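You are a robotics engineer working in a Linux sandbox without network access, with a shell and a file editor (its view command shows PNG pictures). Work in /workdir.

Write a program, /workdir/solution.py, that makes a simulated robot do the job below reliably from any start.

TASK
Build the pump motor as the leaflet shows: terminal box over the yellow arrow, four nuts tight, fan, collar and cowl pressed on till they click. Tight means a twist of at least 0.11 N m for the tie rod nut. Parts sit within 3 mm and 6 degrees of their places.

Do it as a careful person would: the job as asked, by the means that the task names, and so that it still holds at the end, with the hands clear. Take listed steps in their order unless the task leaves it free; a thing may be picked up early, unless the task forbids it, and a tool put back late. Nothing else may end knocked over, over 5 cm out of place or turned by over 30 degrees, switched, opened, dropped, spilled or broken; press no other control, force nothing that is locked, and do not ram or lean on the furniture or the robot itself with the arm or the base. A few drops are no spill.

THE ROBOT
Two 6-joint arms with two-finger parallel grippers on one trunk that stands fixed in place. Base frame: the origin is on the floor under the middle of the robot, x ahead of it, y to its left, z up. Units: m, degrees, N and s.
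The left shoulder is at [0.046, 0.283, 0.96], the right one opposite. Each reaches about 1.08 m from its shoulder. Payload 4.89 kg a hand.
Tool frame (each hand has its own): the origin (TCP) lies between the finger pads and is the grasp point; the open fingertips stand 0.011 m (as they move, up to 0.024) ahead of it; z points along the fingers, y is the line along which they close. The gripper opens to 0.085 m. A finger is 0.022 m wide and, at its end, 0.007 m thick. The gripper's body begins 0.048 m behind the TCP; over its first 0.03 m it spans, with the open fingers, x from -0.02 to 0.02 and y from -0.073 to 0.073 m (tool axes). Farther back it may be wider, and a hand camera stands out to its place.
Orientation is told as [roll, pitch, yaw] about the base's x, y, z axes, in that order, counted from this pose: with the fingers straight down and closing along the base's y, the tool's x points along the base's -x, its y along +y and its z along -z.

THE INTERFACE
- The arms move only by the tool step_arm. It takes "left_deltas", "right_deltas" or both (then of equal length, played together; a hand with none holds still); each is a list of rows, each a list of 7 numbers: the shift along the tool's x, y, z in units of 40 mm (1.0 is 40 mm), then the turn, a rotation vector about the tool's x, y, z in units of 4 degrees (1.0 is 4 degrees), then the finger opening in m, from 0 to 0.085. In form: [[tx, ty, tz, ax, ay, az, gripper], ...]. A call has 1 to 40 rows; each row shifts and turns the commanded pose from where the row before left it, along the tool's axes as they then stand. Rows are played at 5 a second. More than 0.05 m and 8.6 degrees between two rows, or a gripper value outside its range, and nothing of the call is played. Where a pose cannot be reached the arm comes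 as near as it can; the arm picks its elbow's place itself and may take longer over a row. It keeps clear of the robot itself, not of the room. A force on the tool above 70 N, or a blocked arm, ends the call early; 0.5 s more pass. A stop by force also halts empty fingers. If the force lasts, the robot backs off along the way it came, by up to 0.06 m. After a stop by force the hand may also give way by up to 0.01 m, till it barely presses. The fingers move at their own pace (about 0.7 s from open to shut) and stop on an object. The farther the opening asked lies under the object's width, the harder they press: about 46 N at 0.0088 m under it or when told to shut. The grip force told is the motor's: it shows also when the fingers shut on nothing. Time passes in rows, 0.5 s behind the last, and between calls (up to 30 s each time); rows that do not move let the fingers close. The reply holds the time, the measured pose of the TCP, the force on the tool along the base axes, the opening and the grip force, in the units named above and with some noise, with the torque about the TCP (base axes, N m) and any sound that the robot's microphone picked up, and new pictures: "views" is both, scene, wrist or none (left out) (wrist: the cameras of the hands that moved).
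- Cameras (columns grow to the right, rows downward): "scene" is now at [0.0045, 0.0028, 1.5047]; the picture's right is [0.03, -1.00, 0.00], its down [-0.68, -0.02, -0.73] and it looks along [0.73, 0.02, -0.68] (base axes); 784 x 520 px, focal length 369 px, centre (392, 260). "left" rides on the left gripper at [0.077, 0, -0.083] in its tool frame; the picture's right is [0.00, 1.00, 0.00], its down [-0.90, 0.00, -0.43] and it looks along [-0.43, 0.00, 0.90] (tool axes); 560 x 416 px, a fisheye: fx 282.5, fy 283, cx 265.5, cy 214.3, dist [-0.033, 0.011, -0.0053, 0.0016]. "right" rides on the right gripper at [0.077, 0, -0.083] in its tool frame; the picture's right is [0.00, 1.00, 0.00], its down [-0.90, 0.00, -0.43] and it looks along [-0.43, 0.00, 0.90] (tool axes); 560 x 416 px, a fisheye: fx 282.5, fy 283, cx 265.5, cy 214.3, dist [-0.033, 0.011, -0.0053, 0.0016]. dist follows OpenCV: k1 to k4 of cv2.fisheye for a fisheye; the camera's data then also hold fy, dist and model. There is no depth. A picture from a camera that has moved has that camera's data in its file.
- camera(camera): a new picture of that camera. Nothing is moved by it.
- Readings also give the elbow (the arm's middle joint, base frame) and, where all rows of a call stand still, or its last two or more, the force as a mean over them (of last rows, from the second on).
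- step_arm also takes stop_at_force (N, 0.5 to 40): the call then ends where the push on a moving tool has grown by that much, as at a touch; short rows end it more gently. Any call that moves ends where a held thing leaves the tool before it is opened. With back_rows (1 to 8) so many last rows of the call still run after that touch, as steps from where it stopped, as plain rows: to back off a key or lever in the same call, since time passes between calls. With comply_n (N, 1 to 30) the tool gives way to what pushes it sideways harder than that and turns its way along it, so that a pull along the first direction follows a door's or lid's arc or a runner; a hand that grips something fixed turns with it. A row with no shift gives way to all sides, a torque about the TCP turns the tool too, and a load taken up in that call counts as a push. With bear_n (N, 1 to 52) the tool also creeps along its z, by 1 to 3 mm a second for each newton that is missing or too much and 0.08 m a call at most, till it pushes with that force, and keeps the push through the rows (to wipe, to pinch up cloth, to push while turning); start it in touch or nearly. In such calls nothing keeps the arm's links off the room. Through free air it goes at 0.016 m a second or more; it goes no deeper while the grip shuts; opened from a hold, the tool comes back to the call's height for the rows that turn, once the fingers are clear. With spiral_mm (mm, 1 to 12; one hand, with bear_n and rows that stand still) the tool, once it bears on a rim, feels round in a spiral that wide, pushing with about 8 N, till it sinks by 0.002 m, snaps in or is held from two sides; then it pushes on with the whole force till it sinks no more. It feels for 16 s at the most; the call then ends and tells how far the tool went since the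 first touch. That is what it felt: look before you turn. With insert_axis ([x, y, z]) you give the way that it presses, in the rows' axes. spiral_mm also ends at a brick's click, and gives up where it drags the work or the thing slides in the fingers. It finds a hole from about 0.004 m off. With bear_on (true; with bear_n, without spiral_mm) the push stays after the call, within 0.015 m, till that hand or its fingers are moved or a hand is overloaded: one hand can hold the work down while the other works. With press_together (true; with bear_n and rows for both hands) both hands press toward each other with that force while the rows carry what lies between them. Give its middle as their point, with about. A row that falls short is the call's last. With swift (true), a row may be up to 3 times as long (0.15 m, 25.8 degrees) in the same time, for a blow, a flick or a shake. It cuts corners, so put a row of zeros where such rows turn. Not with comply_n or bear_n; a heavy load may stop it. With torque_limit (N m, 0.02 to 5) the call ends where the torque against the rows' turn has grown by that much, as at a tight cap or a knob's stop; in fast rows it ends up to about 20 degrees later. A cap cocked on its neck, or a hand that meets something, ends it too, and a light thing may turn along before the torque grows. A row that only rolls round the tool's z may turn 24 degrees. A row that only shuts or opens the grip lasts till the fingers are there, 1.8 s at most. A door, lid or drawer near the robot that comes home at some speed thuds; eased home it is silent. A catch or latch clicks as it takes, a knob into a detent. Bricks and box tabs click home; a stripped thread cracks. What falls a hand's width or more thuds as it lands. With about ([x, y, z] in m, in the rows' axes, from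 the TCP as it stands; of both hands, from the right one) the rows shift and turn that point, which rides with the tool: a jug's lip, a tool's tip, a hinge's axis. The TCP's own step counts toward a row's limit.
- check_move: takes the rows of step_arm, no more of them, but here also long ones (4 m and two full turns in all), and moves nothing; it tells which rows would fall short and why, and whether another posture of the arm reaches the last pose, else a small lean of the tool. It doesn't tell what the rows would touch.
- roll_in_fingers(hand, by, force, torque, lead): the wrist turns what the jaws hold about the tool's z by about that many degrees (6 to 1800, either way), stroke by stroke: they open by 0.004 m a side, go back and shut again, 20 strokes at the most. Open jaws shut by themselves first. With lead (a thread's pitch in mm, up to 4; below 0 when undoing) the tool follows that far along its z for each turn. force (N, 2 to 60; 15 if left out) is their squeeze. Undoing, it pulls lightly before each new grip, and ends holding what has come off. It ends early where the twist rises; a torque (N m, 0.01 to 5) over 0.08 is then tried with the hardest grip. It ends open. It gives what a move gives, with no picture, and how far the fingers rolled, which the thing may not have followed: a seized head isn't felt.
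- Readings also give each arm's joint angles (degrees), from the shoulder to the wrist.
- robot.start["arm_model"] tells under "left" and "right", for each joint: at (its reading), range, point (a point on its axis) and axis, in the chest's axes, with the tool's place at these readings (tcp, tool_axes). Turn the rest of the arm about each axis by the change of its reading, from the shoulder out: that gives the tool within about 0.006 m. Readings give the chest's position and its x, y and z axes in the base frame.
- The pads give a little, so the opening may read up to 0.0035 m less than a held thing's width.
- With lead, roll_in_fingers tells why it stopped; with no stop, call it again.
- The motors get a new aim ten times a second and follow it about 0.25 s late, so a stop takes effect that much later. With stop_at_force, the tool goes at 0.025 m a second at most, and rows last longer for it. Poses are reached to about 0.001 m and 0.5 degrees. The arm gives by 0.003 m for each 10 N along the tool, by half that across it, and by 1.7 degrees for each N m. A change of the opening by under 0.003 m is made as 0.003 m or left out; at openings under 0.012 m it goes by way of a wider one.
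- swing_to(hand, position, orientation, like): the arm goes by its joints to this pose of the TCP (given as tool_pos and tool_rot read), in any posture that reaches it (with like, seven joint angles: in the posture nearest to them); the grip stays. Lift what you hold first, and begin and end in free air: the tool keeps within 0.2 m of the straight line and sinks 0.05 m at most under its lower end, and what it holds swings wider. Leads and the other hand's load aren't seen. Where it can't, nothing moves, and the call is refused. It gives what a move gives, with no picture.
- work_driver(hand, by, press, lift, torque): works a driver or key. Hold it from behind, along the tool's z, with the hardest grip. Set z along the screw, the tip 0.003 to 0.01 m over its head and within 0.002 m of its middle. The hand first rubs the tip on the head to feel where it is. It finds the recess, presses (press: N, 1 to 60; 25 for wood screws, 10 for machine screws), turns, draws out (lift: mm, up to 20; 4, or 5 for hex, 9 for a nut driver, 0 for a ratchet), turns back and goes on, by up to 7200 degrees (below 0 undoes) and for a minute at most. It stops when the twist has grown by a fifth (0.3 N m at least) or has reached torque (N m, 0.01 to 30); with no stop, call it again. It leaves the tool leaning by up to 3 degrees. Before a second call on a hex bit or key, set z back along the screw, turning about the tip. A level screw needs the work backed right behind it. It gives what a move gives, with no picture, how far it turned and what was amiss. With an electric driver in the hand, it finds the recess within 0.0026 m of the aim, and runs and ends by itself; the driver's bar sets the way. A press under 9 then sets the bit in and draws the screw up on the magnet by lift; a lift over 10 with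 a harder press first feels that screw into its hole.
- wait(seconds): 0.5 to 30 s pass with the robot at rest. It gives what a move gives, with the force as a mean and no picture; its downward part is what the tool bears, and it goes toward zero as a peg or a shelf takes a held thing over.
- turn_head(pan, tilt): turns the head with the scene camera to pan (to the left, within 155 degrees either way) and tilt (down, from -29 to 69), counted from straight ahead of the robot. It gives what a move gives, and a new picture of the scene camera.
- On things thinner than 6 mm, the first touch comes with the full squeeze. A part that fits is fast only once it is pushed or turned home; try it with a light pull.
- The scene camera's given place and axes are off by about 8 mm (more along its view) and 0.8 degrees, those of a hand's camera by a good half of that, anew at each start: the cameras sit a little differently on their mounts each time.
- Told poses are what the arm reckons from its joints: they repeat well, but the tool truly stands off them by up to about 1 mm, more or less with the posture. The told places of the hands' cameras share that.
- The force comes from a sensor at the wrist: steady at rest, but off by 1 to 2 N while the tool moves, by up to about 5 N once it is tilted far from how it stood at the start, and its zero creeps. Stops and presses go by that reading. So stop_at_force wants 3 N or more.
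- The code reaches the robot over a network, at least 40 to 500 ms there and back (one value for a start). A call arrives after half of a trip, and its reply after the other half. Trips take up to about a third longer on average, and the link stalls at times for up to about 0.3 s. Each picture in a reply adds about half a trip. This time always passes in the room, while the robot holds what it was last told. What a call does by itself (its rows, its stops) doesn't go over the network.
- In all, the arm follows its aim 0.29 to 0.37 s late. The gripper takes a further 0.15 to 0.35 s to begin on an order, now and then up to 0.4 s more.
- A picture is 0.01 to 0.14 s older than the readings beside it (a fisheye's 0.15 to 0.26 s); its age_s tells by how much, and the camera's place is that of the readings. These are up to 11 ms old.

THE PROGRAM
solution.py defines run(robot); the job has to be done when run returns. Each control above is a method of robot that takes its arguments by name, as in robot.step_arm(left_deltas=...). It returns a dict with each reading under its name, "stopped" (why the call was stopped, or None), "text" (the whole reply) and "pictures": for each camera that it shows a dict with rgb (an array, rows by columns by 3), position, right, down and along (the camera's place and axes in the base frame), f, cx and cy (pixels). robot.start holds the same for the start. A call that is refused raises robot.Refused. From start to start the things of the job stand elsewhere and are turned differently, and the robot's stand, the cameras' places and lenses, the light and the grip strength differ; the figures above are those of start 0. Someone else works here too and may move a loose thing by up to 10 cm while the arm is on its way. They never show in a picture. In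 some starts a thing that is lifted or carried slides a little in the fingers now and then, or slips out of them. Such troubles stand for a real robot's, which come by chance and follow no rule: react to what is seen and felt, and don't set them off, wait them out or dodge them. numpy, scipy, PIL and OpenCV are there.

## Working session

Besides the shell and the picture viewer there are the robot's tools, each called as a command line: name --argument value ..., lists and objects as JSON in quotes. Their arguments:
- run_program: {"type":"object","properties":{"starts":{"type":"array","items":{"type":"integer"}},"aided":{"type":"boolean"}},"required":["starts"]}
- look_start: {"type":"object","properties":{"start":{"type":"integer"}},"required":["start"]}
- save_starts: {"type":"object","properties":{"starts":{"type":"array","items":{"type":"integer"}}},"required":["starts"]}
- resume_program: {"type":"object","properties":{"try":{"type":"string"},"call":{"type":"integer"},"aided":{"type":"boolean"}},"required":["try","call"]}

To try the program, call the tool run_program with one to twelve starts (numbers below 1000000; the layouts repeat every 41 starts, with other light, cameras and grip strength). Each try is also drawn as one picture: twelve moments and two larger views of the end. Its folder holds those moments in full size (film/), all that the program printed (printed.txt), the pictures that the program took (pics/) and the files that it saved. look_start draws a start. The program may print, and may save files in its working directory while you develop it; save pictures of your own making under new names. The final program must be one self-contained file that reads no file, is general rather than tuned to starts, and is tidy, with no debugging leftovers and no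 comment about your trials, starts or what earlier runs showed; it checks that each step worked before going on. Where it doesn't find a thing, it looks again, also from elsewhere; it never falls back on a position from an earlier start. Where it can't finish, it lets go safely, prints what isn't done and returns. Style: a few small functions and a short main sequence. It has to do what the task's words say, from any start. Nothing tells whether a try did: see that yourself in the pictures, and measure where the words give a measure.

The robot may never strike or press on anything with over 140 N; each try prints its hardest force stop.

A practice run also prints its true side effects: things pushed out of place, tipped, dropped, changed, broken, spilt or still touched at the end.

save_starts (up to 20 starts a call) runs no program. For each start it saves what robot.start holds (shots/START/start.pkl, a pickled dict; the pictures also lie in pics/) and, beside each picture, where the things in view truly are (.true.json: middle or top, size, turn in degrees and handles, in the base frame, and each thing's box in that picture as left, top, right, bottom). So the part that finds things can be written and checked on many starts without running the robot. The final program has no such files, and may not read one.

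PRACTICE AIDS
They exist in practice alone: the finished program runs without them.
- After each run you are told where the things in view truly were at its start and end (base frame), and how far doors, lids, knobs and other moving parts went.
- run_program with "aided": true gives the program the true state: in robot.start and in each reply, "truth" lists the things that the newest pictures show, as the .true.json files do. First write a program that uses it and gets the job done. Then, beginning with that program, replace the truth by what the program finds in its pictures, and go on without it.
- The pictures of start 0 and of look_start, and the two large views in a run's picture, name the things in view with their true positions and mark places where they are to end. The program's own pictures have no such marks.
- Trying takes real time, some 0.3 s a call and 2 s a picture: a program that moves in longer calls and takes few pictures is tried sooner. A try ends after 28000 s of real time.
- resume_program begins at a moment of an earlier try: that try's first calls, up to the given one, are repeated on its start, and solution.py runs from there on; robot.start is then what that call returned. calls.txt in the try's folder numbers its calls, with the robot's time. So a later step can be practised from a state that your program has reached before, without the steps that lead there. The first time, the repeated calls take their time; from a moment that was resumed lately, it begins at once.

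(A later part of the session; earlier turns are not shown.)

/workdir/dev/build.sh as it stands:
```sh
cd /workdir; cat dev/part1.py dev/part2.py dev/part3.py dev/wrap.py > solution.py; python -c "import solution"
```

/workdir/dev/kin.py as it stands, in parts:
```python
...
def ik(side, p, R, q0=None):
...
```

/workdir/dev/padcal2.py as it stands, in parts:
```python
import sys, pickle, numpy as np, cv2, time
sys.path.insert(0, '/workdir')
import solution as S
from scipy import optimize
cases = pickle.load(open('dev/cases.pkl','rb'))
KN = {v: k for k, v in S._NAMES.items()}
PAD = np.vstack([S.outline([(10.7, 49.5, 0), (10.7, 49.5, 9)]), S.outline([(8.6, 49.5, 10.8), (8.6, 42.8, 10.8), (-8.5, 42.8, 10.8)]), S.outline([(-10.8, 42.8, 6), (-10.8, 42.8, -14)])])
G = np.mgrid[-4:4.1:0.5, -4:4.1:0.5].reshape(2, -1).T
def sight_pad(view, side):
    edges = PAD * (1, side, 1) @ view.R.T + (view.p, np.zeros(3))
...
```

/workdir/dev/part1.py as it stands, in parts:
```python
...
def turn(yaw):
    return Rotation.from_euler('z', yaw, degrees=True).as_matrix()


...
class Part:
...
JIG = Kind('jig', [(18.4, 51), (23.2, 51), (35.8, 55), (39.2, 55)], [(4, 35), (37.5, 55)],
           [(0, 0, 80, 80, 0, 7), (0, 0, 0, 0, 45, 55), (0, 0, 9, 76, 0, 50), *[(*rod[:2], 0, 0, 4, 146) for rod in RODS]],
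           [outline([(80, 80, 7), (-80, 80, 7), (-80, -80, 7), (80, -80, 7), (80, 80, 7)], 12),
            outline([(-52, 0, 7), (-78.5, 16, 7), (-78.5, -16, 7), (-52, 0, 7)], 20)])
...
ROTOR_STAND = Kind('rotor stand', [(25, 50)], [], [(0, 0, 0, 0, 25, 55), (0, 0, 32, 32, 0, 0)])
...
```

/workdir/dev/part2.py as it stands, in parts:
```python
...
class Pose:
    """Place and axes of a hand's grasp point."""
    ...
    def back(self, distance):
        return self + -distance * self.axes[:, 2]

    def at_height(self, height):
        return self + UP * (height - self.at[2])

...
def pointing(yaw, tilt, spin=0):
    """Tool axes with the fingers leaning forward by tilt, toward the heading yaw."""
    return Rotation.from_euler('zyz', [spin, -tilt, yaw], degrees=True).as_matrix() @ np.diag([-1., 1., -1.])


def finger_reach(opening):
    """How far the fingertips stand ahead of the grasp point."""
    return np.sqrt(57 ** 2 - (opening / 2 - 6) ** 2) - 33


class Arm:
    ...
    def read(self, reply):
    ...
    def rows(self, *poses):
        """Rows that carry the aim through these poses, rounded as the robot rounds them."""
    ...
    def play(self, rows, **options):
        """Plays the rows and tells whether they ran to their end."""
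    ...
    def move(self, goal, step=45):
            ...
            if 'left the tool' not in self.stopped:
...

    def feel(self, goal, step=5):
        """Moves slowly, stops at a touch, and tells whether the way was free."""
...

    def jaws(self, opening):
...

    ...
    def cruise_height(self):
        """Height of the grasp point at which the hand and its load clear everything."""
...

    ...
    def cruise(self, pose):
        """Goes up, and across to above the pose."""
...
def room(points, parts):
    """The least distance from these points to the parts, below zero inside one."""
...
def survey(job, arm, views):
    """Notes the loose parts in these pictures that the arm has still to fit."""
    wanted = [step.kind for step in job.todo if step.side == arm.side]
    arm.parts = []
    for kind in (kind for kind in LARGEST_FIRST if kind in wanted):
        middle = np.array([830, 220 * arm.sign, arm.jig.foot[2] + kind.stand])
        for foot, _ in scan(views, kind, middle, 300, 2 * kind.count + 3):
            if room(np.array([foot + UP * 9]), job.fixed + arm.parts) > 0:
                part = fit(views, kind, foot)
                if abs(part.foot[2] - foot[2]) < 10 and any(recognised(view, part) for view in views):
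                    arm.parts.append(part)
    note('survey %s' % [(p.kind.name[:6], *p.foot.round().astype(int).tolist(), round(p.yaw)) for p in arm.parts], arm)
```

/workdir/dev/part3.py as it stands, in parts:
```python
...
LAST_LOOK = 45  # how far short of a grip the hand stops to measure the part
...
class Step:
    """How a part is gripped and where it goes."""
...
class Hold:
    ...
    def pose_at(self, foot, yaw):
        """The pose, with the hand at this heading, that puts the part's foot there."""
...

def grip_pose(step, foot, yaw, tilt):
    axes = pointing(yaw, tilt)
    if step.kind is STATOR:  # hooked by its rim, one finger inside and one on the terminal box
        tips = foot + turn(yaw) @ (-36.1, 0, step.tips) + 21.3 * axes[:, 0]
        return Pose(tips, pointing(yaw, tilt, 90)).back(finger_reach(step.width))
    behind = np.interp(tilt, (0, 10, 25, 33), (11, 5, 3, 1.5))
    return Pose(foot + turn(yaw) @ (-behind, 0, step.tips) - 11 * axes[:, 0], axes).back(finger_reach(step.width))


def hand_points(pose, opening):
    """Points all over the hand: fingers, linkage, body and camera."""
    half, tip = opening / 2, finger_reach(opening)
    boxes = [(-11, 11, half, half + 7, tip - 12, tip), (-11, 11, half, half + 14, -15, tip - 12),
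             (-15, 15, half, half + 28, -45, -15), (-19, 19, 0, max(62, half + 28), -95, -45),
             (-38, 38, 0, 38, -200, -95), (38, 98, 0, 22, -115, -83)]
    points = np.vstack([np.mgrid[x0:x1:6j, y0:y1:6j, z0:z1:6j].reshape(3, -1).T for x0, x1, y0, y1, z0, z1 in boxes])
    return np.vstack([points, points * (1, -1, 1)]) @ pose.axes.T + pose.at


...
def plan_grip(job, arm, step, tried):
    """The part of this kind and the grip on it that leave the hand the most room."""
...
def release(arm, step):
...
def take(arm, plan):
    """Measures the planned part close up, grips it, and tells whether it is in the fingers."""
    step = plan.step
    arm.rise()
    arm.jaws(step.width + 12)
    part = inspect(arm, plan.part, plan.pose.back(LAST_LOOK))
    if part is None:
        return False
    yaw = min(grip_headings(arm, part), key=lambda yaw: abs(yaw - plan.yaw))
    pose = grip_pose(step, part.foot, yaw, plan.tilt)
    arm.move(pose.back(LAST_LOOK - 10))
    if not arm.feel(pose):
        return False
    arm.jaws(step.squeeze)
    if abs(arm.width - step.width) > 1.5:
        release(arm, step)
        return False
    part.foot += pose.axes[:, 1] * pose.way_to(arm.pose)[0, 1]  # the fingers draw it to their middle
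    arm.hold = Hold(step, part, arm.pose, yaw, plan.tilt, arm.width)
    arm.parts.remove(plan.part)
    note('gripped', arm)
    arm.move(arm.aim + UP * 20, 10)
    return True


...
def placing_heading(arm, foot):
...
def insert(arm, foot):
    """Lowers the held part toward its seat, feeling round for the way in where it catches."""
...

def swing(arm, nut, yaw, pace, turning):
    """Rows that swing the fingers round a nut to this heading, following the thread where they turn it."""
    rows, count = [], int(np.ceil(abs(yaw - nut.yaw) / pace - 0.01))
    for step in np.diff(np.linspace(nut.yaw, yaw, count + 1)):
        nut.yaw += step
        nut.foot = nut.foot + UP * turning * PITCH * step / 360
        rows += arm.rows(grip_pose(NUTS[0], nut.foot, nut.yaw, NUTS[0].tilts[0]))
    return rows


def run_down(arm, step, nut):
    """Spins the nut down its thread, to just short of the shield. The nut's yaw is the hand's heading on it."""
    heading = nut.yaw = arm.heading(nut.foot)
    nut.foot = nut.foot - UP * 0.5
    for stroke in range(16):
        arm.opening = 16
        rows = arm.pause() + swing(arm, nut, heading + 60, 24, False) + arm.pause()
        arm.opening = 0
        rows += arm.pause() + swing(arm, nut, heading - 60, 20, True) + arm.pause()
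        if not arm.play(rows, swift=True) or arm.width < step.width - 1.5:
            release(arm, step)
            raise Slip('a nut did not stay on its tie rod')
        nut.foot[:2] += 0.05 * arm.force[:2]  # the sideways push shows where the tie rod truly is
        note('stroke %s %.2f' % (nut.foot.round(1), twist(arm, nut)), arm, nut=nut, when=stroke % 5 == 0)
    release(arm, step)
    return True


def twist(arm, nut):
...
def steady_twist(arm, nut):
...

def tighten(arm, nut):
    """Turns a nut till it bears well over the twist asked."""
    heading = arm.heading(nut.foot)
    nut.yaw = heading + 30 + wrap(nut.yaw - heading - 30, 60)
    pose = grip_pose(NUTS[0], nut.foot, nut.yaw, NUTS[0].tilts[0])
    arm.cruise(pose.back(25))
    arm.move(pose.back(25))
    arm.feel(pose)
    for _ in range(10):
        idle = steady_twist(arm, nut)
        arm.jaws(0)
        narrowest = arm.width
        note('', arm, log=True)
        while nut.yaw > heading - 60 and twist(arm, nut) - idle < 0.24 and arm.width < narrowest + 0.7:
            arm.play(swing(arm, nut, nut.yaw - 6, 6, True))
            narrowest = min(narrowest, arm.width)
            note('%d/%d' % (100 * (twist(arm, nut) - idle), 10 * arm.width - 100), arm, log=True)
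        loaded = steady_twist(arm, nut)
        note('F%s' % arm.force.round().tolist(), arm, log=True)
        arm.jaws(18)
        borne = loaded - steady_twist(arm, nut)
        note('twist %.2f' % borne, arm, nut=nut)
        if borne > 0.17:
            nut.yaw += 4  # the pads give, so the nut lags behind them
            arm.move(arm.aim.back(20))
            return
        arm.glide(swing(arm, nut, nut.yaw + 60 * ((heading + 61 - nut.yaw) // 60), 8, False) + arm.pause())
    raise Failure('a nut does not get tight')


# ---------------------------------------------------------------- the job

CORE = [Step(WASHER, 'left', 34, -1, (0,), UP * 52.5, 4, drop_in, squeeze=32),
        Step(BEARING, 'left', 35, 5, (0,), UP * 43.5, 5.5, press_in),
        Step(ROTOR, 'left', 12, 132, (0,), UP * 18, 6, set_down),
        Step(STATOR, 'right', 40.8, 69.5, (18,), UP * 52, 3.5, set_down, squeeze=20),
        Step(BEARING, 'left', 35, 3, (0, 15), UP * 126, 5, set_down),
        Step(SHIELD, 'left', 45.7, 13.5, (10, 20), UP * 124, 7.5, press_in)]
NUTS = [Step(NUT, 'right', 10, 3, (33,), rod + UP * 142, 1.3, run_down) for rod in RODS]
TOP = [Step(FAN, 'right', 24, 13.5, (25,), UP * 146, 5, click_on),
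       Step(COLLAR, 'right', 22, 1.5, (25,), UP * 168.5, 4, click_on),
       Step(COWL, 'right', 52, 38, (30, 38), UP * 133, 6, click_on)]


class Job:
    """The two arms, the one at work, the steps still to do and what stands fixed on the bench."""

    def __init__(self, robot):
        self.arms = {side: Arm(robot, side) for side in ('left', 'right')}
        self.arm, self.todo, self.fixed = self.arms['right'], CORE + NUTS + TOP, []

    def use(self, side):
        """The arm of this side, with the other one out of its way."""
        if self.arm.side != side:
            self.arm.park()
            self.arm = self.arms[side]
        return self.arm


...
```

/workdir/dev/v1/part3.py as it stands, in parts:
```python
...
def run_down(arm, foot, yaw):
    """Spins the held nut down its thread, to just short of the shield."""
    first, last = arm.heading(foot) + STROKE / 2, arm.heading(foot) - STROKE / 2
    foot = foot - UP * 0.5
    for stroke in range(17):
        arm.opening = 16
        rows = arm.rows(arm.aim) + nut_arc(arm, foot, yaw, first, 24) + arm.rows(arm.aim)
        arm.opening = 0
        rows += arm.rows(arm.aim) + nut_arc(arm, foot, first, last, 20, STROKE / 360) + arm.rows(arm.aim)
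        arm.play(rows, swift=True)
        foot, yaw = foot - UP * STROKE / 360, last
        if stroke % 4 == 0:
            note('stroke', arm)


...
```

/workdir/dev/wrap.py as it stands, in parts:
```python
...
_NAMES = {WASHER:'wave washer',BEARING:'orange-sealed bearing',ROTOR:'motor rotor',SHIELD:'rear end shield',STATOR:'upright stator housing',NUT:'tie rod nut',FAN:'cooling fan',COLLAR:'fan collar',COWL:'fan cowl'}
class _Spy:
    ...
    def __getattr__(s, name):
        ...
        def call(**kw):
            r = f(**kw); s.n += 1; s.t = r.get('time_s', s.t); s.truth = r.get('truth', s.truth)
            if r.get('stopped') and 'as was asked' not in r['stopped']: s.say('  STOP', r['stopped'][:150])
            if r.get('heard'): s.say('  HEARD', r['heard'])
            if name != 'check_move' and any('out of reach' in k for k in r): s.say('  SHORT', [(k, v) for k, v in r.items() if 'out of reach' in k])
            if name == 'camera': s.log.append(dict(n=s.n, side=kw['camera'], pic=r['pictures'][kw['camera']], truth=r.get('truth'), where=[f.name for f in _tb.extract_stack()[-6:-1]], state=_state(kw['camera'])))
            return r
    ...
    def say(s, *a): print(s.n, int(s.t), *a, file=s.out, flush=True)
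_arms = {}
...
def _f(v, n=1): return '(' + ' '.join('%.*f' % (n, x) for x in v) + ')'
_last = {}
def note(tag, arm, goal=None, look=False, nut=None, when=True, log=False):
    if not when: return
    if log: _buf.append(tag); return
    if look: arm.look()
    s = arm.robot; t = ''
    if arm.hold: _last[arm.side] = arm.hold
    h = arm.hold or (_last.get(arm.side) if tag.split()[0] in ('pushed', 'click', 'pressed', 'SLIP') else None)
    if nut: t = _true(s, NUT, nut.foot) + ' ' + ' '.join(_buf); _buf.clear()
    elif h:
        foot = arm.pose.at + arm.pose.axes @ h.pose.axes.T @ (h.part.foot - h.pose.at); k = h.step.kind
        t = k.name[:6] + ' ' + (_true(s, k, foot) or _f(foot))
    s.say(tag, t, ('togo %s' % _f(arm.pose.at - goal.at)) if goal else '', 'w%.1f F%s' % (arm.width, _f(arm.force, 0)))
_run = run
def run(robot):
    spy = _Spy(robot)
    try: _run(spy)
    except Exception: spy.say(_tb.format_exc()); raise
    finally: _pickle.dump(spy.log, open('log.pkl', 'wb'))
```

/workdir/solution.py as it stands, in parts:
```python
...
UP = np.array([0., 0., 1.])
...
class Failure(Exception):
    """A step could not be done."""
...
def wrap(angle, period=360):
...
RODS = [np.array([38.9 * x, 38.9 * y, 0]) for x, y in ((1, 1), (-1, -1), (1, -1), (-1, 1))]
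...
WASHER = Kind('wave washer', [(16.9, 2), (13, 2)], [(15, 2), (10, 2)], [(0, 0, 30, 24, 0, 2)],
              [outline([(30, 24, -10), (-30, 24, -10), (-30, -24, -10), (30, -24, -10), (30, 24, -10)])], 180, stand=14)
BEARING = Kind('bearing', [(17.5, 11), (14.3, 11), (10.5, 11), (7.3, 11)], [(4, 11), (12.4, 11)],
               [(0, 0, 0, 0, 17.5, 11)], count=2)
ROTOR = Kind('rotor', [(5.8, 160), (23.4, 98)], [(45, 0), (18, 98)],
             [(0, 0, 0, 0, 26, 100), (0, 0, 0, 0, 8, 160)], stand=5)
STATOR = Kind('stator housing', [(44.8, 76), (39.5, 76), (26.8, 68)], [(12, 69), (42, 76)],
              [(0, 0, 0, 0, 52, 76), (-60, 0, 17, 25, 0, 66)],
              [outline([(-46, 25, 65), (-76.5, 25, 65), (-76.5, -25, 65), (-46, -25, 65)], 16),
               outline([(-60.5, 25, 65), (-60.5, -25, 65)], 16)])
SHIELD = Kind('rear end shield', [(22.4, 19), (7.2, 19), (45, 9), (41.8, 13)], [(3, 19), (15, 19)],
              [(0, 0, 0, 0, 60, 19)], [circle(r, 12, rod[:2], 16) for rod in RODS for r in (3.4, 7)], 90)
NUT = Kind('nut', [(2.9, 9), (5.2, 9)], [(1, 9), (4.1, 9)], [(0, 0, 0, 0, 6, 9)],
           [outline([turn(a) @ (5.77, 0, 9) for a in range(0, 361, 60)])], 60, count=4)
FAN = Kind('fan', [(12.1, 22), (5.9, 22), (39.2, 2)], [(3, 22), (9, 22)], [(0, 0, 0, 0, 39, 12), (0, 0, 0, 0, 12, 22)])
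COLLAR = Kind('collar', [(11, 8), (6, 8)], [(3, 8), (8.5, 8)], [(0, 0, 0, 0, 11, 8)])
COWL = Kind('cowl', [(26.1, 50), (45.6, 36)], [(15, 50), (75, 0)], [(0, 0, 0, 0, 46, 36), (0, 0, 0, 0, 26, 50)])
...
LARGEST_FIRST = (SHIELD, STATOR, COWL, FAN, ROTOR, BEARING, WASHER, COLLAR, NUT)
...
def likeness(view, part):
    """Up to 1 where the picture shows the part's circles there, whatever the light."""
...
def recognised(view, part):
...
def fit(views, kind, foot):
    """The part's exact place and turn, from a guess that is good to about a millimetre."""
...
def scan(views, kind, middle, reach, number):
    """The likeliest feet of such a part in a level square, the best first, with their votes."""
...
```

```bash
cd /workdir; mkdir -p dev/v2; cp dev/part[123].py dev/wrap.py dev/v2/; python - <<'E'
import re
p=open('dev/part2.py').read()
old=p[p.index("    for kind in (kind for kind in LARGEST_FIRST if kind in wanted):"):p.index("    note('survey")]
new='''    for kind in (kind for kind in LARGEST_FIRST if kind in wanted):
        middle, found = np.array([830, 220 * arm.sign, arm.jig.foot[2] + kind.stand]), []
        for foot, _ in scan(views, kind, middle, 300, 2 * kind.count + 3):
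            if room(np.array([foot + UP * 9]), job.fixed + arm.parts + found) > 0:
                part = fit(views, kind, foot)
                if abs(part.foot[2] - foot[2]) < 10 and any(recognised(view, part) for view in views):
                    found.append(part)
        found.sort(key=lambda part: -max(likeness(view, part) for view in views))
        arm.parts += found[:wanted.count(kind)]
'''
p=p.replace(old,new); open('dev/part2.py','w').write(p)

p=open('dev/part3.py').read()
p=p.replace('''    if not arm.feel(pose):
        return False
    arm.jaws(step.squeeze)''','''    arm.feel(pose + UP * 5)
    arm.feel(pose, 2)
    note('touch %.1f %s' % (arm.pose.at[2] - pose.at[2], bool(arm.stopped)), arm)
    if arm.pose.at[2] > pose.at[2] + 6:
        return False
    arm.jaws(step.squeeze)''')
old=p[p.index("def tighten(arm, nut):"):p.index("# ---------------------------------------------------------------- the job")]
new='''def tighten(arm, nut):
    """Turns a nut till its corners begin to force the jaws apart, and measures the twist that it then bears."""
    heading = arm.heading(nut.foot)
    arm.cruise(nut_pose(nut, heading).back(25))
    for _ in range(8):
        nut.yaw = heading + 30 + wrap(nut.yaw - heading - 30, 60)
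        arm.move(nut_pose(nut, nut.yaw).back(25))
        arm.feel(nut_pose(nut, nut.yaw))
        arm.jaws(0)
        narrowest = arm.width
        note('%.1f' % narrowest, arm, log=True)
        while nut.yaw > heading - 60 and abs(arm.width - narrowest) < 0.7:
            arm.play(swing(arm, nut, nut.yaw - 6, 6, True))
            narrowest = np.clip(arm.width, NUTS[0].width - 0.5, narrowest)
            note('%d/%d' % (100 * twist(arm, nut), 10 * arm.width - 100), arm, log=True)
        nut.yaw += 6 * (arm.width > narrowest + 0.7)  # the nut lags behind jaws that it forces apart
        loaded = steady_twist(arm, nut)
        note('F%s' % arm.force.round().tolist(), arm, log=True)
        arm.jaws(18)
        borne = loaded - steady_twist(arm, nut)
        note('twist %.2f yaw %d' % (borne, nut.yaw), arm, nut=nut)
        arm.move(arm.aim.back(20))
        if borne > 0.13:
            return
    raise Failure('a nut does not get tight')


'''
p=p.replace(old,new)
p=p.replace('''def swing(arm, nut, yaw, pace, turning):''','''def nut_pose(nut, yaw):
    return grip_pose(replace(NUTS[0], tips=3), nut.foot, yaw, NUTS[0].tilts[0])


def swing(arm, nut, yaw, pace, turning):''')
p=p.replace("rows += arm.rows(grip_pose(NUTS[0], nut.foot, nut.yaw, NUTS[0].tilts[0]))","rows += arm.rows(nut_pose(nut, nut.yaw))")
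p=p.replace("for stroke in range(16):","for stroke in range(17):").replace("when=stroke % 5 == 0","when=stroke == 16")
old=p[p.index("CORE = ["):p.index("class Job:")]
new='''CORE = [Step(WASHER, 'left', 34, -1, (0,), UP * 52.5, 4, drop_in, squeeze=32),
        Step(BEARING, 'left', 35, 3, (0,), UP * 44, 6.5, press_in),
        Step(ROTOR, 'left', 12, 132, (0,), UP * 18, 6, set_down),
        Step(STATOR, 'right', 40.8, 65, (18,), UP * 52, 3.5, set_down, squeeze=20),
        Step(BEARING, 'left', 35, 0.5, (0, 15), UP * 126, 5, set_down),
        Step(SHIELD, 'left', 45.7, 8, (0, 10, 20), UP * 124, 7.5, press_in)]
NUTS = [Step(NUT, 'right', 10, 1, (33,), rod + UP * 142, 1.3, run_down) for rod in RODS]
TOP = [Step(FAN, 'right', 24, 9, (25,), UP * 146, 5, click_on),
       Step(COLLAR, 'right', 22, 1.5, (25,), UP * 168.5, 4, click_on),
       Step(COWL, 'right', 52, 34, (30, 38), UP * 133, 6, click_on)]


'''
p=p.replace(old,new); open('dev/part3.py','w').write(p)

w=open('dev/wrap.py').read()
w=w.replace("            if name == 'camera': s.log","            _watch(s)\n            if name == 'camera': s.log")
w=w.replace("_last = {}\n",'''_last = {}
_ref = {}
def _watch(s):
    for side, a in _arms.items():
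        h = a.hold
        if not h or not s.last or side + '_tool_pos' not in s.last: continue
        c = [o for o in s.truth or [] if o['name'] == _NAMES[h.step.kind]]
        if not c: continue
        at = 1000 * np.array(s.last[side + '_tool_pos'])
        o = min(c, key=lambda o: np.linalg.norm(np.array(o['centre']) * 1000 - at))
        axes = Rotation.from_euler('xyz', s.last[side + '_tool_rot'], degrees=True).as_matrix() @ pointing(0, 0)
        d = (np.array(o['centre']) * 1000 - at) @ axes
        if np.linalg.norm(d) > 300: continue
        old = _ref.get(id(h))
        if old is None: _ref[id(h)] = (d, o['tilt'], h); continue
        if np.linalg.norm(d - old[0]) > 2.2 or abs(o['tilt'] - old[1]) > 2:
            s.say('  MOVED', h.step.kind.name[:6], _f(d - old[0]), 't%d' % o['tilt'], 'at', _f(at, 0), [f.name for f in _tb.extract_stack()[-8:-3]])
            _ref[id(h)] = (d, o['tilt'], h)
''')
w=w.replace("r = f(**kw); s.n += 1;","r = f(**kw); s.last = r; s.n += 1;")
open('dev/wrap.py','w').write(w)
E
sh dev/build.sh; cat >> solution.py <<'E'

def _quick(arm, step, nut):
    release(arm, step); return True
for _s in NUTS: _s.finish = _quick
tighten = lambda arm, nut: None
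E
python -c "import solution"
```

```text
(no output)
```

run_program --starts '[2,3,5,6]' --aided true

```text
start 2: the program ran to its end; ended at 454 s after 258 calls; force stops 0; side effects: none; picture: runs/037_start2/film.png
truly, at the start (base frame, m): wave washer middle [0.73, 0.37, 0.755], turned -90.0 degrees; orange-sealed bearing middle [0.675, 0.215, 0.745], turned -110.0 degrees; orange-sealed bearing middle [0.769, 0.287, 0.745], turned -70.0 degrees; motor rotor middle [0.87, 0.24, 0.825], turned -90.0 degrees; upright stator housing middle [0.966, -0.149, 0.778], turned -64.0 degrees; rear end shield middle [0.957, 0.348, 0.749], turned -99.0 degrees; tie rod nut middle [0.675, -0.08, 0.745], turned -107.0 degrees; tie rod nut middle [0.75, -0.153, 0.745], turned -59.0 degrees; cooling fan middle [0.818, -0.258, 0.751], turned -101.0 degrees; fan collar middle [0.627, -0.226, 0.744], turned -87.0 degrees; fan cowl middle [1.042, -0.313, 0.765], turned -72.0 degrees; nut driver middle [0.703, 0.062, 0.755], turned -71.0 degrees
truly, at the end (base frame, m): orange-sealed bearing middle [0.675, 0.215, 0.745], turned -110.0 degrees; orange-sealed bearing middle [0.85, 0.04, 0.789], turned -60.0 degrees; motor rotor middle [0.85, 0.04, 0.838], turned -82.0 degrees; upright stator housing middle [0.839, 0.038, 0.83], turned -80.0 degrees; rear end shield middle [0.957, 0.348, 0.749], turned -99.0 degrees; tie rod nut middle [0.675, -0.08, 0.745], turned -107.0 degrees; tie rod nut middle [0.731, -0.091, 0.745], turned -60.0 degrees; tie rod nut middle [0.793, -0.139, 0.745], turned -96.0 degrees; tie rod nut middle [0.75, -0.153, 0.745], turned -59.0 degrees; cooling fan middle [0.818, -0.258, 0.751], turned -101.0 degrees;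 fan collar middle [0.627, -0.226, 0.744], turned -87.0 degrees; fan cowl middle [1.042, -0.313, 0.765], turned -72.0 degrees; nut driver middle [0.703, 0.062, 0.755], turned -71.0 degrees
Looking again: the stator housing slipped out.
Not done: no stator housing could be picked up. Still to fit: stator housing, bearing, rear end shield, nut, nut, nut, nut, fan, collar, cowl

start 3: the program ran to its end; ended at 814 s after 511 calls; force stops 0; side effects: none; picture: runs/037_start3/film.png
truly, at the start (base frame, m): wave washer middle [0.73, 0.37, 0.755], turned -90.0 degrees; orange-sealed bearing middle [0.781, 0.16, 0.745], turned -58.0 degrees; orange-sealed bearing middle [0.648, 0.227, 0.745], turned -55.0 degrees; motor rotor middle [0.87, 0.24, 0.825], turned -90.0 degrees; upright stator housing middle [0.859, -0.109, 0.778], turned -78.0 degrees; rear end shield middle [0.913, 0.416, 0.749], turned -56.0 degrees; cooling fan middle [0.839, -0.241, 0.751], turned -112.0 degrees; fan collar middle [0.783, -0.333, 0.744], turned -77.0 degrees; fan cowl middle [1.007, -0.291, 0.765], turned -105.0 degrees; nut driver middle [0.639, 0.048, 0.755], turned -85.0 degrees
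truly, at the end (base frame, m): motor rotor middle [0.851, 0.04, 0.838], turned -78.0 degrees; upright stator housing middle [0.838, 0.039, 0.83], turned -90.0 degrees; rear end shield middle [0.851, 0.039, 0.873], turned -90.0 degrees; tie rod nut middle [0.762, -0.042, 0.745], turned -61.0 degrees; tie rod nut middle [0.811, 0.001, 0.886], turned -90.0 degrees; tie rod nut middle [0.889, 0.079, 0.886], turned -29.0 degrees; tie rod nut middle [0.889, 0.001, 0.886], turned -33.0 degrees; cooling fan middle [0.839, -0.241, 0.751], turned -112.0 degrees; fan collar middle [0.748, -0.319, 0.744], turned 173.0 degrees; fan cowl middle [1.007, -0.291, 0.765], turned -105.0 degrees; nut driver middle [0.639, 0.048, 0.755], turned -85.0 degrees
Looking again: the rear end shield slipped out.
Not done: no nut could be picked up. Still to fit: nut, fan, collar, cowl

start 5: the program ran to its end; ended at 443 s after 228 calls; force stops 0; side effects: none; picture: runs/037_start5/film.png
truly, at the start (base frame, m): wave washer middle [0.73, 0.37, 0.755], turned -90.0 degrees; orange-sealed bearing middle [0.621, 0.15, 0.745], turned -79.0 degrees; orange-sealed bearing middle [0.807, 0.325, 0.745], turned -124.0 degrees; motor rotor middle [0.87, 0.24, 0.825], turned -90.0 degrees; upright stator housing middle [0.94, -0.078, 0.778], turned -131.0 degrees; rear end shield middle [0.932, 0.401, 0.749], turned -112.0 degrees; tie rod nut middle [0.642, -0.002, 0.745], turned -110.0 degrees; tie rod nut middle [0.788, -0.173, 0.745], turned -81.0 degrees; tie rod nut middle [0.794, -0.229, 0.745], turned -33.0 degrees; tie rod nut middle [0.825, -0.297, 0.745], turned -67.0 degrees; cooling fan middle [0.895, -0.282, 0.751], turned -102.0 degrees; fan collar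 middle [0.731, -0.252, 0.744], turned -127.0 degrees; fan cowl middle [1.02, -0.275, 0.765], turned -71.0 degrees; nut driver middle [0.722, 0.061, 0.755], turned -73.0 degrees
truly, at the end (base frame, m): orange-sealed bearing middle [0.621, 0.15, 0.745], turned -79.0 degrees; orange-sealed bearing middle [0.851, 0.04, 0.789], turned -116.0 degrees; motor rotor middle [0.851, 0.04, 0.838], turned -78.0 degrees; upright stator housing middle [0.94, -0.078, 0.778], turned -131.0 degrees; rear end shield middle [0.932, 0.401, 0.749], turned -112.0 degrees; tie rod nut middle [0.642, -0.002, 0.745], turned -110.0 degrees; tie rod nut middle [0.788, -0.173, 0.745], turned -81.0 degrees; tie rod nut middle [0.794, -0.229, 0.745], turned -33.0 degrees; tie rod nut middle [0.825, -0.297, 0.745], turned -67.0 degrees; cooling fan middle [0.895, -0.282, 0.751], turned -102.0 degrees; fan collar middle [0.731, -0.252, 0.744], turned -127.0 degrees; fan cowl middle [1.02, -0.275, 0.765], turned -71.0 degrees; nut driver middle [0.722, 0.061, 0.755], turned -73.0 degrees
Not done: no stator housing could be picked up. Still to fit: stator housing, bearing, rear end shield, nut, nut, nut, nut, fan, collar, cowl

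start 6: the program ran to its end; ended at 755 s after 489 calls; force stops 0; side effects: none; picture: runs/037_start6/film.png
truly, at the start (base frame, m): wave washer middle [0.73, 0.37, 0.755], turned -90.0 degrees; orange-sealed bearing middle [0.666, 0.181, 0.745], turned -63.0 degrees; orange-sealed bearing middle [0.795, 0.332, 0.745], turned -117.0 degrees; motor rotor middle [0.87, 0.24, 0.825], turned -90.0 degrees; upright stator housing middle [0.911, -0.157, 0.778], turned -103.0 degrees; rear end shield middle [0.838, 0.426, 0.749], turned -85.0 degrees; tie rod nut middle [0.636, -0.107, 0.745], turned -99.0 degrees; tie rod nut middle [0.683, -0.271, 0.745], turned -51.0 degrees; cooling fan middle [0.837, -0.335, 0.751], turned -60.0 degrees; fan collar middle [0.791, -0.241, 0.744], turned -83.0 degrees; fan cowl middle [0.997, -0.349, 0.765], turned -83.0 degrees; nut driver middle [0.684, -0.024, 0.755], turned -88.0 degrees
truly, at the end (base frame, m): motor rotor middle [0.85, 0.04, 0.838], turned -77.0 degrees; upright stator housing middle [0.838, 0.04, 0.83], turned -90.0 degrees; rear end shield middle [0.85, 0.04, 0.874], turned -90.0 degrees; tie rod nut middle [0.889, 0.001, 0.886], turned -92.0 degrees; tie rod nut middle [0.811, 0.001, 0.886], turned -91.0 degrees; tie rod nut middle [0.811, 0.079, 0.886], turned -87.0 degrees; tie rod nut middle [0.889, 0.079, 0.886], turned -29.0 degrees; cooling fan middle [0.85, 0.04, 0.897], turned -36.0 degrees; fan collar middle [0.85, 0.04, 0.912], turned -67.0 degrees; fan cowl middle [0.85, 0.04, 0.898], turned -56.0 degrees; nut driver middle [0.684, -0.024, 0.755], turned -88.0 degrees
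Done: the motor is built.
```

```bash
cd /workdir; for s in 2 3 5 6; do echo == $s; grep -E "touch|MOVED|STOP|SLIP|miss|survey|click|pressed" runs/037_start$s/notes.txt | grep -v -E "miss None|survey \[\]" | cut -c1-170 | sed -E "s/stopped in row//; s/the commanded pose is now the measured one//" | head -42; done
```

```text
== 2
31 40 survey [('stator', 976, -144, 740, 27), ('cowl', 1042, -313, 739, 0), ('fan', 818, -258, 740, 0), ('collar', 627, -226, 739, 0), ('nut', 675, -80, 741, 15), ('nut',
63 92 survey [('rear e', 956, 347, 740, -9), ('rotor', 869, 239, 744, 0), ('bearin', 768, 287, 740, 0), ('bearin', 674, 215, 740, 0), ('wave w', 729, 369, 754, 0)]   w85.
75 123 touch -0.0 False   w46.2 F(-0 0 1)
102 173 touch -0.1 False   w47.4 F(0 0 0)
132 223 pressed bearin true (851 40 784) d (1.9 0.9 -9.7) y-60 t0 togo (0.3 -0.2 -0.0) w13.7 F(0 0 1)
145 240 touch 0.6 False   w23.7 F(0 -0 0)
175 294 touch 0.1 False   w53.3 F(-1 1 1)
179 303   STOP  7 (right hand): the held thing left the tool; 
179 303   MOVED stator (4.0 43.7 134.0) t0 at (786 41 1016) ['insert', 'carry', 'cruise', 'move', 'glide']
179 303 SLIP stator true (849 40 792) d (-0.8 -1.3 -141.6) y-81 t0  w20.4 F(-2 1 1)
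192 321 survey [('cowl', 1042, -313, 738, 0), ('fan', 818, -258, 740, 0), ('collar', 627, -226, 739, 0), ('nut', 793, -140, 740, 26), ('nut', 675, -80, 740, 15), ('nut', 
205 343 survey [('cowl', 1042, -313, 739, 0), ('fan', 818, -258, 740, 0), ('collar', 627, -226, 740, 0), ('nut', 730, -92, 742, -6), ('nut', 793, -140, 740, 26), ('nut', 
218 367 survey [('cowl', 1042, -313, 739, 0), ('fan', 818, -258, 740, 0), ('collar', 627, -226, 739, 0), ('nut', 793, -140, 740, 24), ('nut', 675, -80, 740, 12), ('nut', 
231 392 survey [('cowl', 1041, -314, 740, 0), ('fan', 818, -258, 740, 0), ('collar', 627, -226, 740, 0), ('nut', 627, -226, 737, -13), ('nut', 731, -92, 740, 0), ('nut', 
244 416 survey [('cowl', 1042, -313, 739, 0), ('fan', 818, -258, 740, 0), ('collar', 627, -226, 739, 0), ('nut', 793, -140, 741, 24), ('nut', 627, -226, 736, 18), ('nut',
257 442 survey [('cowl', 1042, -313, 739, 0), ('fan', 818, -258, 740, 0), ('collar', 627, -226, 739, 0), ('nut', 794, -140, 740, 24), ('nut', 675, -80, 741, 17), ('nut', 
== 3
31 34 survey [('stator', 870, -106, 739, 12), ('cowl', 1006, -290, 738, 0), ('fan', 839, -240, 739, 0), ('collar', 783, -333, 739, 0), ('nut', 636, -131, 740, -25), ('nut
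63 83 survey [('rear e', 912, 416, 740, 34), ('rotor', 869, 240, 743, 0), ('bearin', 648, 227, 739, 0), ('bearin', 781, 160, 738, 0), ('wave w', 729, 370, 753, 0)]   w85.
75 113 touch 0.3 False   w46.4 F(1 0 1)
102 158 touch -0.1 False   w47.3 F(0 0 1)
132 207 pressed bearin true (851 40 784) d (0.9 0.1 -8.9) y-37 t0 togo (0.6 0.0 0.3) w13.7 F(0 0 1)
145 221 touch -0.2 False   w23.5 F(1 0 0)
175 270 touch 0.5 False   w53.1 F(0 1 1)
203 322 touch -0.0 False   w47.3 F(0 -0 -0)
232 368 touch -0.1 False   w57.5 F(-0 -0 -0)
235 374   STOP  4 (left hand): the held thing left the tool; 
235 374   MOVED rear e (-0.3 2.1 102.6) t0 at (912 416 872) ['carry', 'cruise', 'rise', 'move', 'glide']
235 374 SLIP rear e true (913 418 740) d (1.0 1.8 -101.4) y-54 t0  w0.0 F(-0 -0 -1)
249 389 survey [('rear e', 912, 419, 740, 36)]   w85.3 F(0 -0 -1)
261 411 touch -0.0 False   w58.4 F(0 -0 -0)
290 459   STOP  5 (left hand): the held thing left the tool; 
291 460 pressed rear e true (851 39 864) d (0.1 -1.0 -11.9) y-90 t0 togo (0.3 0.1 0.4) w24.4 F(0 0 -0)
305 482 touch -0.2 False   w22.1 F(-0 0 0)
329 520 touch 0.4 False   w22.1 F(0 1 0)
359 565 touch 0.2 False   w22.1 F(-0 0 1)
383 604 touch 0.1 False   w22.1 F(0 1 1)
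386 608 miss (array([ 783., -333.,  737.]), np.float64(-2.9340747345238896))   w22.1 F(-0 1 0)
400 625 survey [('cowl', 1007, -290, 738, 0), ('fan', 840, -240, 739, 0), ('collar', 776, -335, 738, 0), ('nut', 776, -335, 736, 3)]   w85.3 F(-0 0 1)
409 646 miss (array([ 776., -335.,  736.]), np.float64(63.02107894757558))   w21.6 F(-1 0 0)
423 662 survey [('cowl', 1007, -290, 737, 0), ('fan', 840, -239, 739, 0), ('collar', 776, -335, 738, 0), ('nut', 776, -334, 737, 3)]   w85.3 F(-0 0 0)
435 689 touch -0.3 False   w22.5 F(-1 0 0)
438 694 miss (array([ 776., -334.,  737.]), np.float64(-56.759840371743394))   w22.1 F(-0 0 0)
452 711 survey [('cowl', 1006, -290, 738, 0), ('fan', 839, -240, 739, 0), ('collar', 774, -328, 739, 0), ('nut', 774, -328, 737, -10)]   w85.3 F(-0 0 0)
464 737 touch 0.0 False   w22.1 F(-0 1 1)
467 741 miss (array([ 774., -328.,  737.]), np.float64(-10.375357946011647))   w22.1 F(-0 1 0)
481 758 survey [('cowl', 1007, -290, 738, 0), ('fan', 839, -240, 739, 0), ('collar', 755, -317, 739, 0), ('nut', 755, -317, 736, -3)]   w85.3 F(0 0 0)
493 782 touch -0.4 False   w22.5 F(-0 1 0)
496 787 miss (array([ 755., -317.,  736.]), np.float64(-3.194479810632771))   w22.1 F(-0 1 0)
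510 804 survey [('cowl', 1007, -290, 738, 0), ('fan', 839, -240, 739, 0), ('collar', 748, -318, 739, 0), ('nut', 747, -318, 737, -15)]   w85.3 F(0 -0 0)
== 5
31 45 survey [('stator', 949, -87, 740, -42), ('cowl', 1020, -275, 739, 0), ('fan', 896, -282, 740, 0), ('collar', 732, -253, 739, 0), ('nut', 733, -253, 736, 12), ('nut'
63 106 survey [('rear e', 932, 401, 741, -22), ('rotor', 870, 240, 744, 0), ('bearin', 808, 325, 740, 0), ('bearin', 622, 150, 739, 0), ('wave w', 730, 370, 753, 0)]   w8
75 139 touch 0.1 False   w46.5 F(1 -1 2)
102 195 touch 0.2 False   w47.1 F(1 -1 0)
132 252 pressed bearin true (851 40 784) d (0.2 0.3 -9.8) y-116 t0 togo (-0.3 -0.1 0.2) w13.5 F(2 0 0)
145 271 touch 0.1 False   w23.7 F(0 -0 1)
175 324 survey [('stator', 949, -87, 740, -42), ('cowl', 1020, -275, 739, 0), ('fan', 896, -282, 740, 0), ('collar', 732, -252, 739, 0), ('nut', 733, -253, 736, 15), ('nu
188 350 survey [('stator', 949, -87, 740, -42), ('cowl', 1020, -275, 738, 0), ('fan', 896, -282, 740, 0), ('collar', 732, -253, 739, 0), ('nut', 732, -252, 737, 19), ('nu
201 377 survey [('stator', 949, -87, 740, -42), ('cowl', 1019, -276, 740, 0), ('fan', 896, -282, 740, 0), ('collar', 732, -252, 739, 0), ('nut', 732, -252, 737, 21), ('nu
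214 404 survey [('stator', 949, -87, 740, -42), ('cowl', 1021, -275, 738, 0), ('fan', 896, -282, 740, 0), ('collar', 732, -252, 740, 0), ('nut', 732, -253, 737, -18), ('n
227 430 survey [('stator', 949, -87, 740, -42), ('cowl', 1021, -275, 738, 0), ('fan', 896, -282, 740, 0), ('collar', 732, -252, 739, 0), ('nut', 732, -252, 737, -6), ('nu
== 6
31 34 survey [('stator', 922, -160, 738, -13), ('cowl', 996, -349, 738, 0), ('fan', 837, -336, 739, 0), ('collar', 791, -241, 739, 0), ('nut', 683, -271, 739, 6), ('nut',
63 83 survey [('rear e', 837, 425, 740, 5), ('rotor', 870, 239, 743, 0), ('bearin', 795, 332, 740, 0), ('bearin', 667, 180, 739, 0), ('wave w', 730, 369, 753, 1)]   w85.1
75 113 touch -0.3 False   w46.5 F(0 -0 0)
102 158 touch 0.1 False   w47.2 F(0 -0 0)
133 207 pressed bearin true (851 40 784) d (1.5 0.8 -9.2) y-42 t0 togo (0.1 -0.0 -0.4) w13.5 F(0 0 1)
146 221 touch 0.1 False   w23.8 F(1 0 0)
176 269 touch 0.4 False   w53.1 F(-1 0 2)
204 319 touch 0.1 False   w47.2 F(1 0 -0)
233 364 touch -0.0 False   w57.8 F(1 0 1)
264 411   STOP  5 (left hand): the held thing left the tool; 
265 412 pressed rear e true (850 40 864) d (0.8 0.8 -13.6) y-90 t1 togo (-0.0 -0.0 1.2) w25.1 F(1 -0 0)
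279 434 touch 0.0 False   w21.5 F(-1 1 0)
303 472 touch -0.2 False   w22.1 F(-1 1 1)
327 508 touch 0.1 False   w22.1 F(-2 0 1)
354 548 miss (array([ 791., -241.,  736.]), np.float64(40.39909576344661))   w22.1 F(-1 0 0)
368 566 survey [('cowl', 996, -349, 737, 0), ('fan', 837, -335, 739, 0), ('collar', 791, -241, 739, 0), ('nut', 635, -107, 740, 21)]   w85.1 F(-1 0 0)
380 590 touch 0.1 False   w22.4 F(-2 1 0)
410 636 touch 2.0 False   w36.0 F(-3 1 4)
425 659 click True fan true (850 40 886) d (0.5 0.8 0.6) y-36 t0  w24.1 F(-1 0 1)
440 681 touch -0.1 False   w32.3 F(-1 1 1)
454 701 click True collar true (850 40 908) d (0.8 0.5 0.4) y-67 t0  w22.1 F(-1 0 1)
469 722 touch 0.1 False   w64.7 F(-2 1 1)
485 748 click True cowl true (850 40 873) d (1.4 0.9 0.4) y-56 t0  w52.1 F(-1 -2 1)
```

```bash
cd /workdir; cat dev/kin.py | head -70; python - <<'E'
import json,glob,numpy as np
for s in range(40):
    T={}
    for f in glob.glob(f'shots/{s}/pics/*.true.json'):
        d=json.load(open(f))
        for o in (d if isinstance(d,list) else d.get('things',d)):
            T[(o['name'],tuple(o['centre']))]=o
    st=[o for o in T.values() if 'stator' in o['name']]
    if st:
        o=st[0]; a=np.radians(o['yaw']+90); f=np.array(o['centre'][:2])*1000+11.5*np.array([np.cos(a),np.sin(a)])
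        print(s,f.round().astype(int),int(o['yaw']+90),end=' | ')
E
```

```text
import numpy as np, pickle
from scipy.spatial.transform import Rotation as Rot
from scipy.optimize import least_squares
R0 = np.diag([-1., 1., -1.])
def ori(yaw=0., pitch=0., roll=0.):
    return Rot.from_euler('xyz', [roll, pitch, yaw], degrees=True).as_matrix() @ R0
st = pickle.load(open('/workdir/shots/0/start.pkl', 'rb'))
def fk(side, q, frames=False):
    m = st['arm_model'][side]; R = np.eye(3); t = np.array(st['chest position'], float); pts = []
    for a0, a, p, ax in zip(m['at'], q, m['point'], m['axis']):
        pts.append(R @ np.array(p) + t)
        if not any(ax): continue
        Ri = Rot.from_rotvec(np.array(ax) / np.linalg.norm(ax) * np.radians(a - a0)).as_matrix()
        t = t + R @ (np.array(p) - Ri @ np.array(p)); R = R @ Ri
    if frames: return pts
    return R @ np.array(m['tcp']) + t, R @ np.array(m['tool_axes']).T
def ik(side, p, R, q0=None):
    m = st['arm_model'][side]; q0 = np.array(m['at'] if q0 is None else q0, float); idx = [0, 1, 3, 4, 5, 6]
    lo, hi = np.array(m['range'])[idx].T
    def f(x):
        q = q0.copy(); q[idx] = x; a, B = fk(side, q)
        return np.r_[(a - p) * 1000, Rot.from_matrix(B.T @ R).as_rotvec() * 300]
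    r = least_squares(f, np.clip(q0[idx], lo + .01, hi - .01), bounds=(lo, hi)); q = q0.copy(); q[idx] = r.x
    return q, np.linalg.norm(r.fun)
0 [ 875 -207] -19 | 1 [ 853 -109] -16 | 2 [ 976 -144] 26 | 3 [ 870 -107] 12 | 4 [ 996 -139] -24 | 5 [949 -86] -41 | 6 [ 922 -160] -13 | 7 [ 918 -128] -44 | 8 [ 942 -120] 24 | 9 [ 945 -141] -17 | 10 [ 948 -170] -4 | 11 [ 988 -137] 28 | 12 [ 869 -143] 14 | 13 [ 921 -152] -44 | 14 [ 882 -132] -27 | 15 [988 -60] -35 | 16 [ 874 -111] -2 | 17 [ 945 -120] -41 | 18 [ 960 -108] -40 | 19 [ 999 -147] 14 | 20 [ 874 -112] -23 | 21 [1007  -84] -28 | 22 [ 976 -148] 6 | 23 [ 856 -210] -19 | 24 [ 842 -191] -3 | 25 [925 -95] -27 | 26 [ 923 -103] -13 | 27 [ 966 -108] -1 | 28 [ 865 -153] -12 | 29 [ 853 -115] -15 | 30 [ 959 -118] 8 | 31 [ 966 -100] 7 | 32 [ 972 -151] -9 | 33 [ 934 -161] -3 | 34 [956 -97] 26 | 35 [ 984 -158] -19 | 36 [883 -94] -18 | 37 [ 952 -173] -2 | 38 [ 865 -174] 2 | 39 [ 971 -136] 21 | 
```

```bash
cd /workdir; python - <<'E'
p=open('dev/part3.py').read()
old=p[p.index("def grip_pose(step, foot, yaw, tilt):"):p.index("def hand_points")]
new='''def grip_pose(step, foot, yaw, tilt):
    if step.kind is STATOR:  # hooked by its rim, one finger inside and one on the terminal box; it tilts sideways
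        slant = pointing(yaw, 18, 90)
        axes = slant @ Rotation.from_euler('y', -tilt, degrees=True).as_matrix()
        tips = foot + turn(yaw) @ (-36.1, 0, step.tips + 3) - 21.3 * slant[:, 1] * np.sign(slant[2, 1]) + 3 * slant[:, 2]
        return Pose(tips, axes).back(finger_reach(step.width) + tilt / 10)
    axes, behind = pointing(yaw, tilt), np.interp(tilt, (0, 10, 25, 33), (11, 5, 3, 1.5))
    return Pose(foot + turn(yaw) @ (-behind, 0, step.tips) - 11 * axes[:, 0], axes).back(finger_reach(step.width))


'''
open('dev/t.py','w').write(open('dev/part1.py').read()+open('dev/part2.py').read()+p+'''
import sys
np.set_printoptions(precision=2,suppress=True)
s=CORE[3]
g=grip_pose(s,np.zeros(3),0,18); print(g.at,'\\n',g.axes)
for sd in (1,-1): print(g.at+g.axes@(0,sd*20.4,finger_reach(40.8)))
print(pointing(0,18))
''')
E
python dev/t.py
```

```text
[-63.2    0.    79.48] 
 [[-0.   -0.95  0.31]
 [-1.    0.    0.  ]
 [-0.   -0.31 -0.95]]
[-75.76   0.    52.11]
[-36.96  -0.    64.72]
[[-0.95  0.    0.31]
 [ 0.    1.    0.  ]
 [-0.31  0.   -0.95]]
```

```bash
cd /workdir; python - <<'E'
p=open('dev/part3.py').read()
old=p[p.index("def grip_pose(step, foot, yaw, tilt):"):p.index("def hand_points")]
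new='''def grip_pose(step, foot, yaw, tilt):
    if step.kind is STATOR:  # hooked by its rim, one finger inside and one on the terminal box; the tilt is sideways
        axes = pointing(yaw, 18, 90) @ Rotation.from_euler('y', -tilt, degrees=True).as_matrix()
        return Pose(foot + turn(yaw) @ (-60, 0, step.tips + 5), axes).back(finger_reach(step.width) - 12 + tilt / 15)
    axes, behind = pointing(yaw, tilt), np.interp(tilt, (0, 10, 25, 33), (11, 5, 3, 1.5))
    return Pose(foot + turn(yaw) @ (-behind, 0, step.tips) - 11 * axes[:, 0], axes).back(finger_reach(step.width))


'''
p=p.replace(old,new).replace("Step(STATOR, 'right', 40.8, 65, (18,)","Step(STATOR, 'right', 40.8, 66, (0, 15, 30)")
p=p.replace("Step(SHIELD, 'left', 45.7, 8,","Step(SHIELD, 'left', 45.7, 9,").replace("Step(FAN, 'right', 24, 9,","Step(FAN, 'right', 24, 12,").replace("Step(COWL, 'right', 52, 34,","Step(COWL, 'right', 52, 35,")
open('dev/part3.py','w').write(p)
p=open('dev/part2.py').read()
p=p.replace("foot + UP * 9]), job.fixed","foot + UP * 5]), job.fixed"); open('dev/part2.py','w').write(p)
E
cat > dev/plantest.py <<'E'
import sys, json, glob; sys.path.insert(0,'/workdir/dev')
import kin
exec(open('/workdir/dev/part1.py').read()+open('/workdir/dev/part2.py').read()+open('/workdir/dev/part3.py').read())
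NAMES = {'wave washer':WASHER,'orange-sealed bearing':BEARING,'motor rotor':ROTOR,'rear end shield':SHIELD,'upright stator housing':STATOR,'tie rod nut':NUT,'cooling fan':FAN,'fan collar':COLLAR,'fan cowl':COWL}
def parts(s):
    T={}
    for f in glob.glob(f'/workdir/shots/{s}/pics/*.true.json'):
        d=json.load(open(f))
        for o in (d if isinstance(d,list) else d.get('things',d)): T[(o['name'],tuple(o['centre']))]=o
    out=[]
    for o in T.values():
        if o['name'] not in NAMES: continue
        k=NAMES[o['name']]; f=np.r_[o['centre'][:2],o['foot_top_z'][0]]*1000
        if k is STATOR: f=f+turn(o['yaw']+90)[:,0]*11.5
        out.append(Part(k,f,wrap(o['yaw']+90,k.period)))
    return out
class Fake(Arm):
    def __init__(s, side):
        s.side=side; s.sign=1 if side=='left' else -1; s.shoulder=np.array([46,283*s.sign,960.]); s.hold=None; s.jig=Part(JIG,np.array([850,40,740.]),0)
    def reaches(s,pose):
        p=pose+turn(s.heading(pose.at))[:,0]*6
        return kin.ik(s.side,p.at/1000,p.axes)[1]<1
class J: pass
if __name__=='__main__':
  for s in range(40):
    P=parts(s); arms={sd:Fake(sd) for sd in ('left','right')}; job=J(); job.fixed=[arms['left'].jig]
    for sd,a in arms.items(): a.parts=[p for p in P if p.kind in [st.kind for st in CORE+NUTS+TOP if st.side==sd]]
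    line=[]
    for st in CORE+NUTS+TOP:
        a=arms[st.side]
        if any(p.kind is st.kind for p in a.parts):
            pl=plan_grip(job,a,st,[])
            if pl is None: line.append(st.kind.name[:4]+':NONE')
            else:
                others=job.fixed+[o for o in a.parts if o is not pl.part]
                c=min(room(hand_points(pl.pose.back(b),st.width+12),others) for b in (0,LAST_LOOK))
                a.hold=pl; foot=a.jig.foot+st.seat; g=pl.pose_at(foot,placing_heading(a,foot))
                ok=a.reaches(g) and a.reaches(g.at_height(a.cruise_height() if st.kind is not ROTOR else g.at[2]+50)); a.hold=None
                if c<8 or pl.tilt!=st.tilts[0] or not ok: line.append('%s:t%d c%d%s'%(st.kind.name[:4],pl.tilt,c,'' if ok else ' NOREACH'))
                a.parts.remove(pl.part)
                if st.kind is ROTOR: job.fixed.append(Part(ROTOR_STAND,pl.part.foot))
        job.fixed.append(Part(st.kind,arms['left'].jig.foot+st.seat,0))
    if line: print(s,*line,end=' | ')
E
time python dev/plantest.py
```

```text
2 rear:t10 c46 | 4 rear:t10 c45 | 5 stat:t15 c5 | 9 rear:t10 c52 | 11 rear:t10 c46 | 12 rear:t20 c96 | 14 bear:t15 c10 rear:t20 c30 | 15 stat:NONE | 16 bear:t0 c5 | 18 rear:t10 c43 | 20 rear:t10 c48 | 21 stat:t15 c13 | 22 rear:t10 c47 | 23 rear:t20 c17 | 26 rear:t20 c23 | 28 nut:t33 c4 | 29 rear:t20 c30 | 30 rear:t10 c68 | 32 rear:t10 c42 | 33 nut:t33 c-1 | 36 nut:t33 c0 | 
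real	1m46.898s
user	1m46.032s
sys	0m0.128s
```

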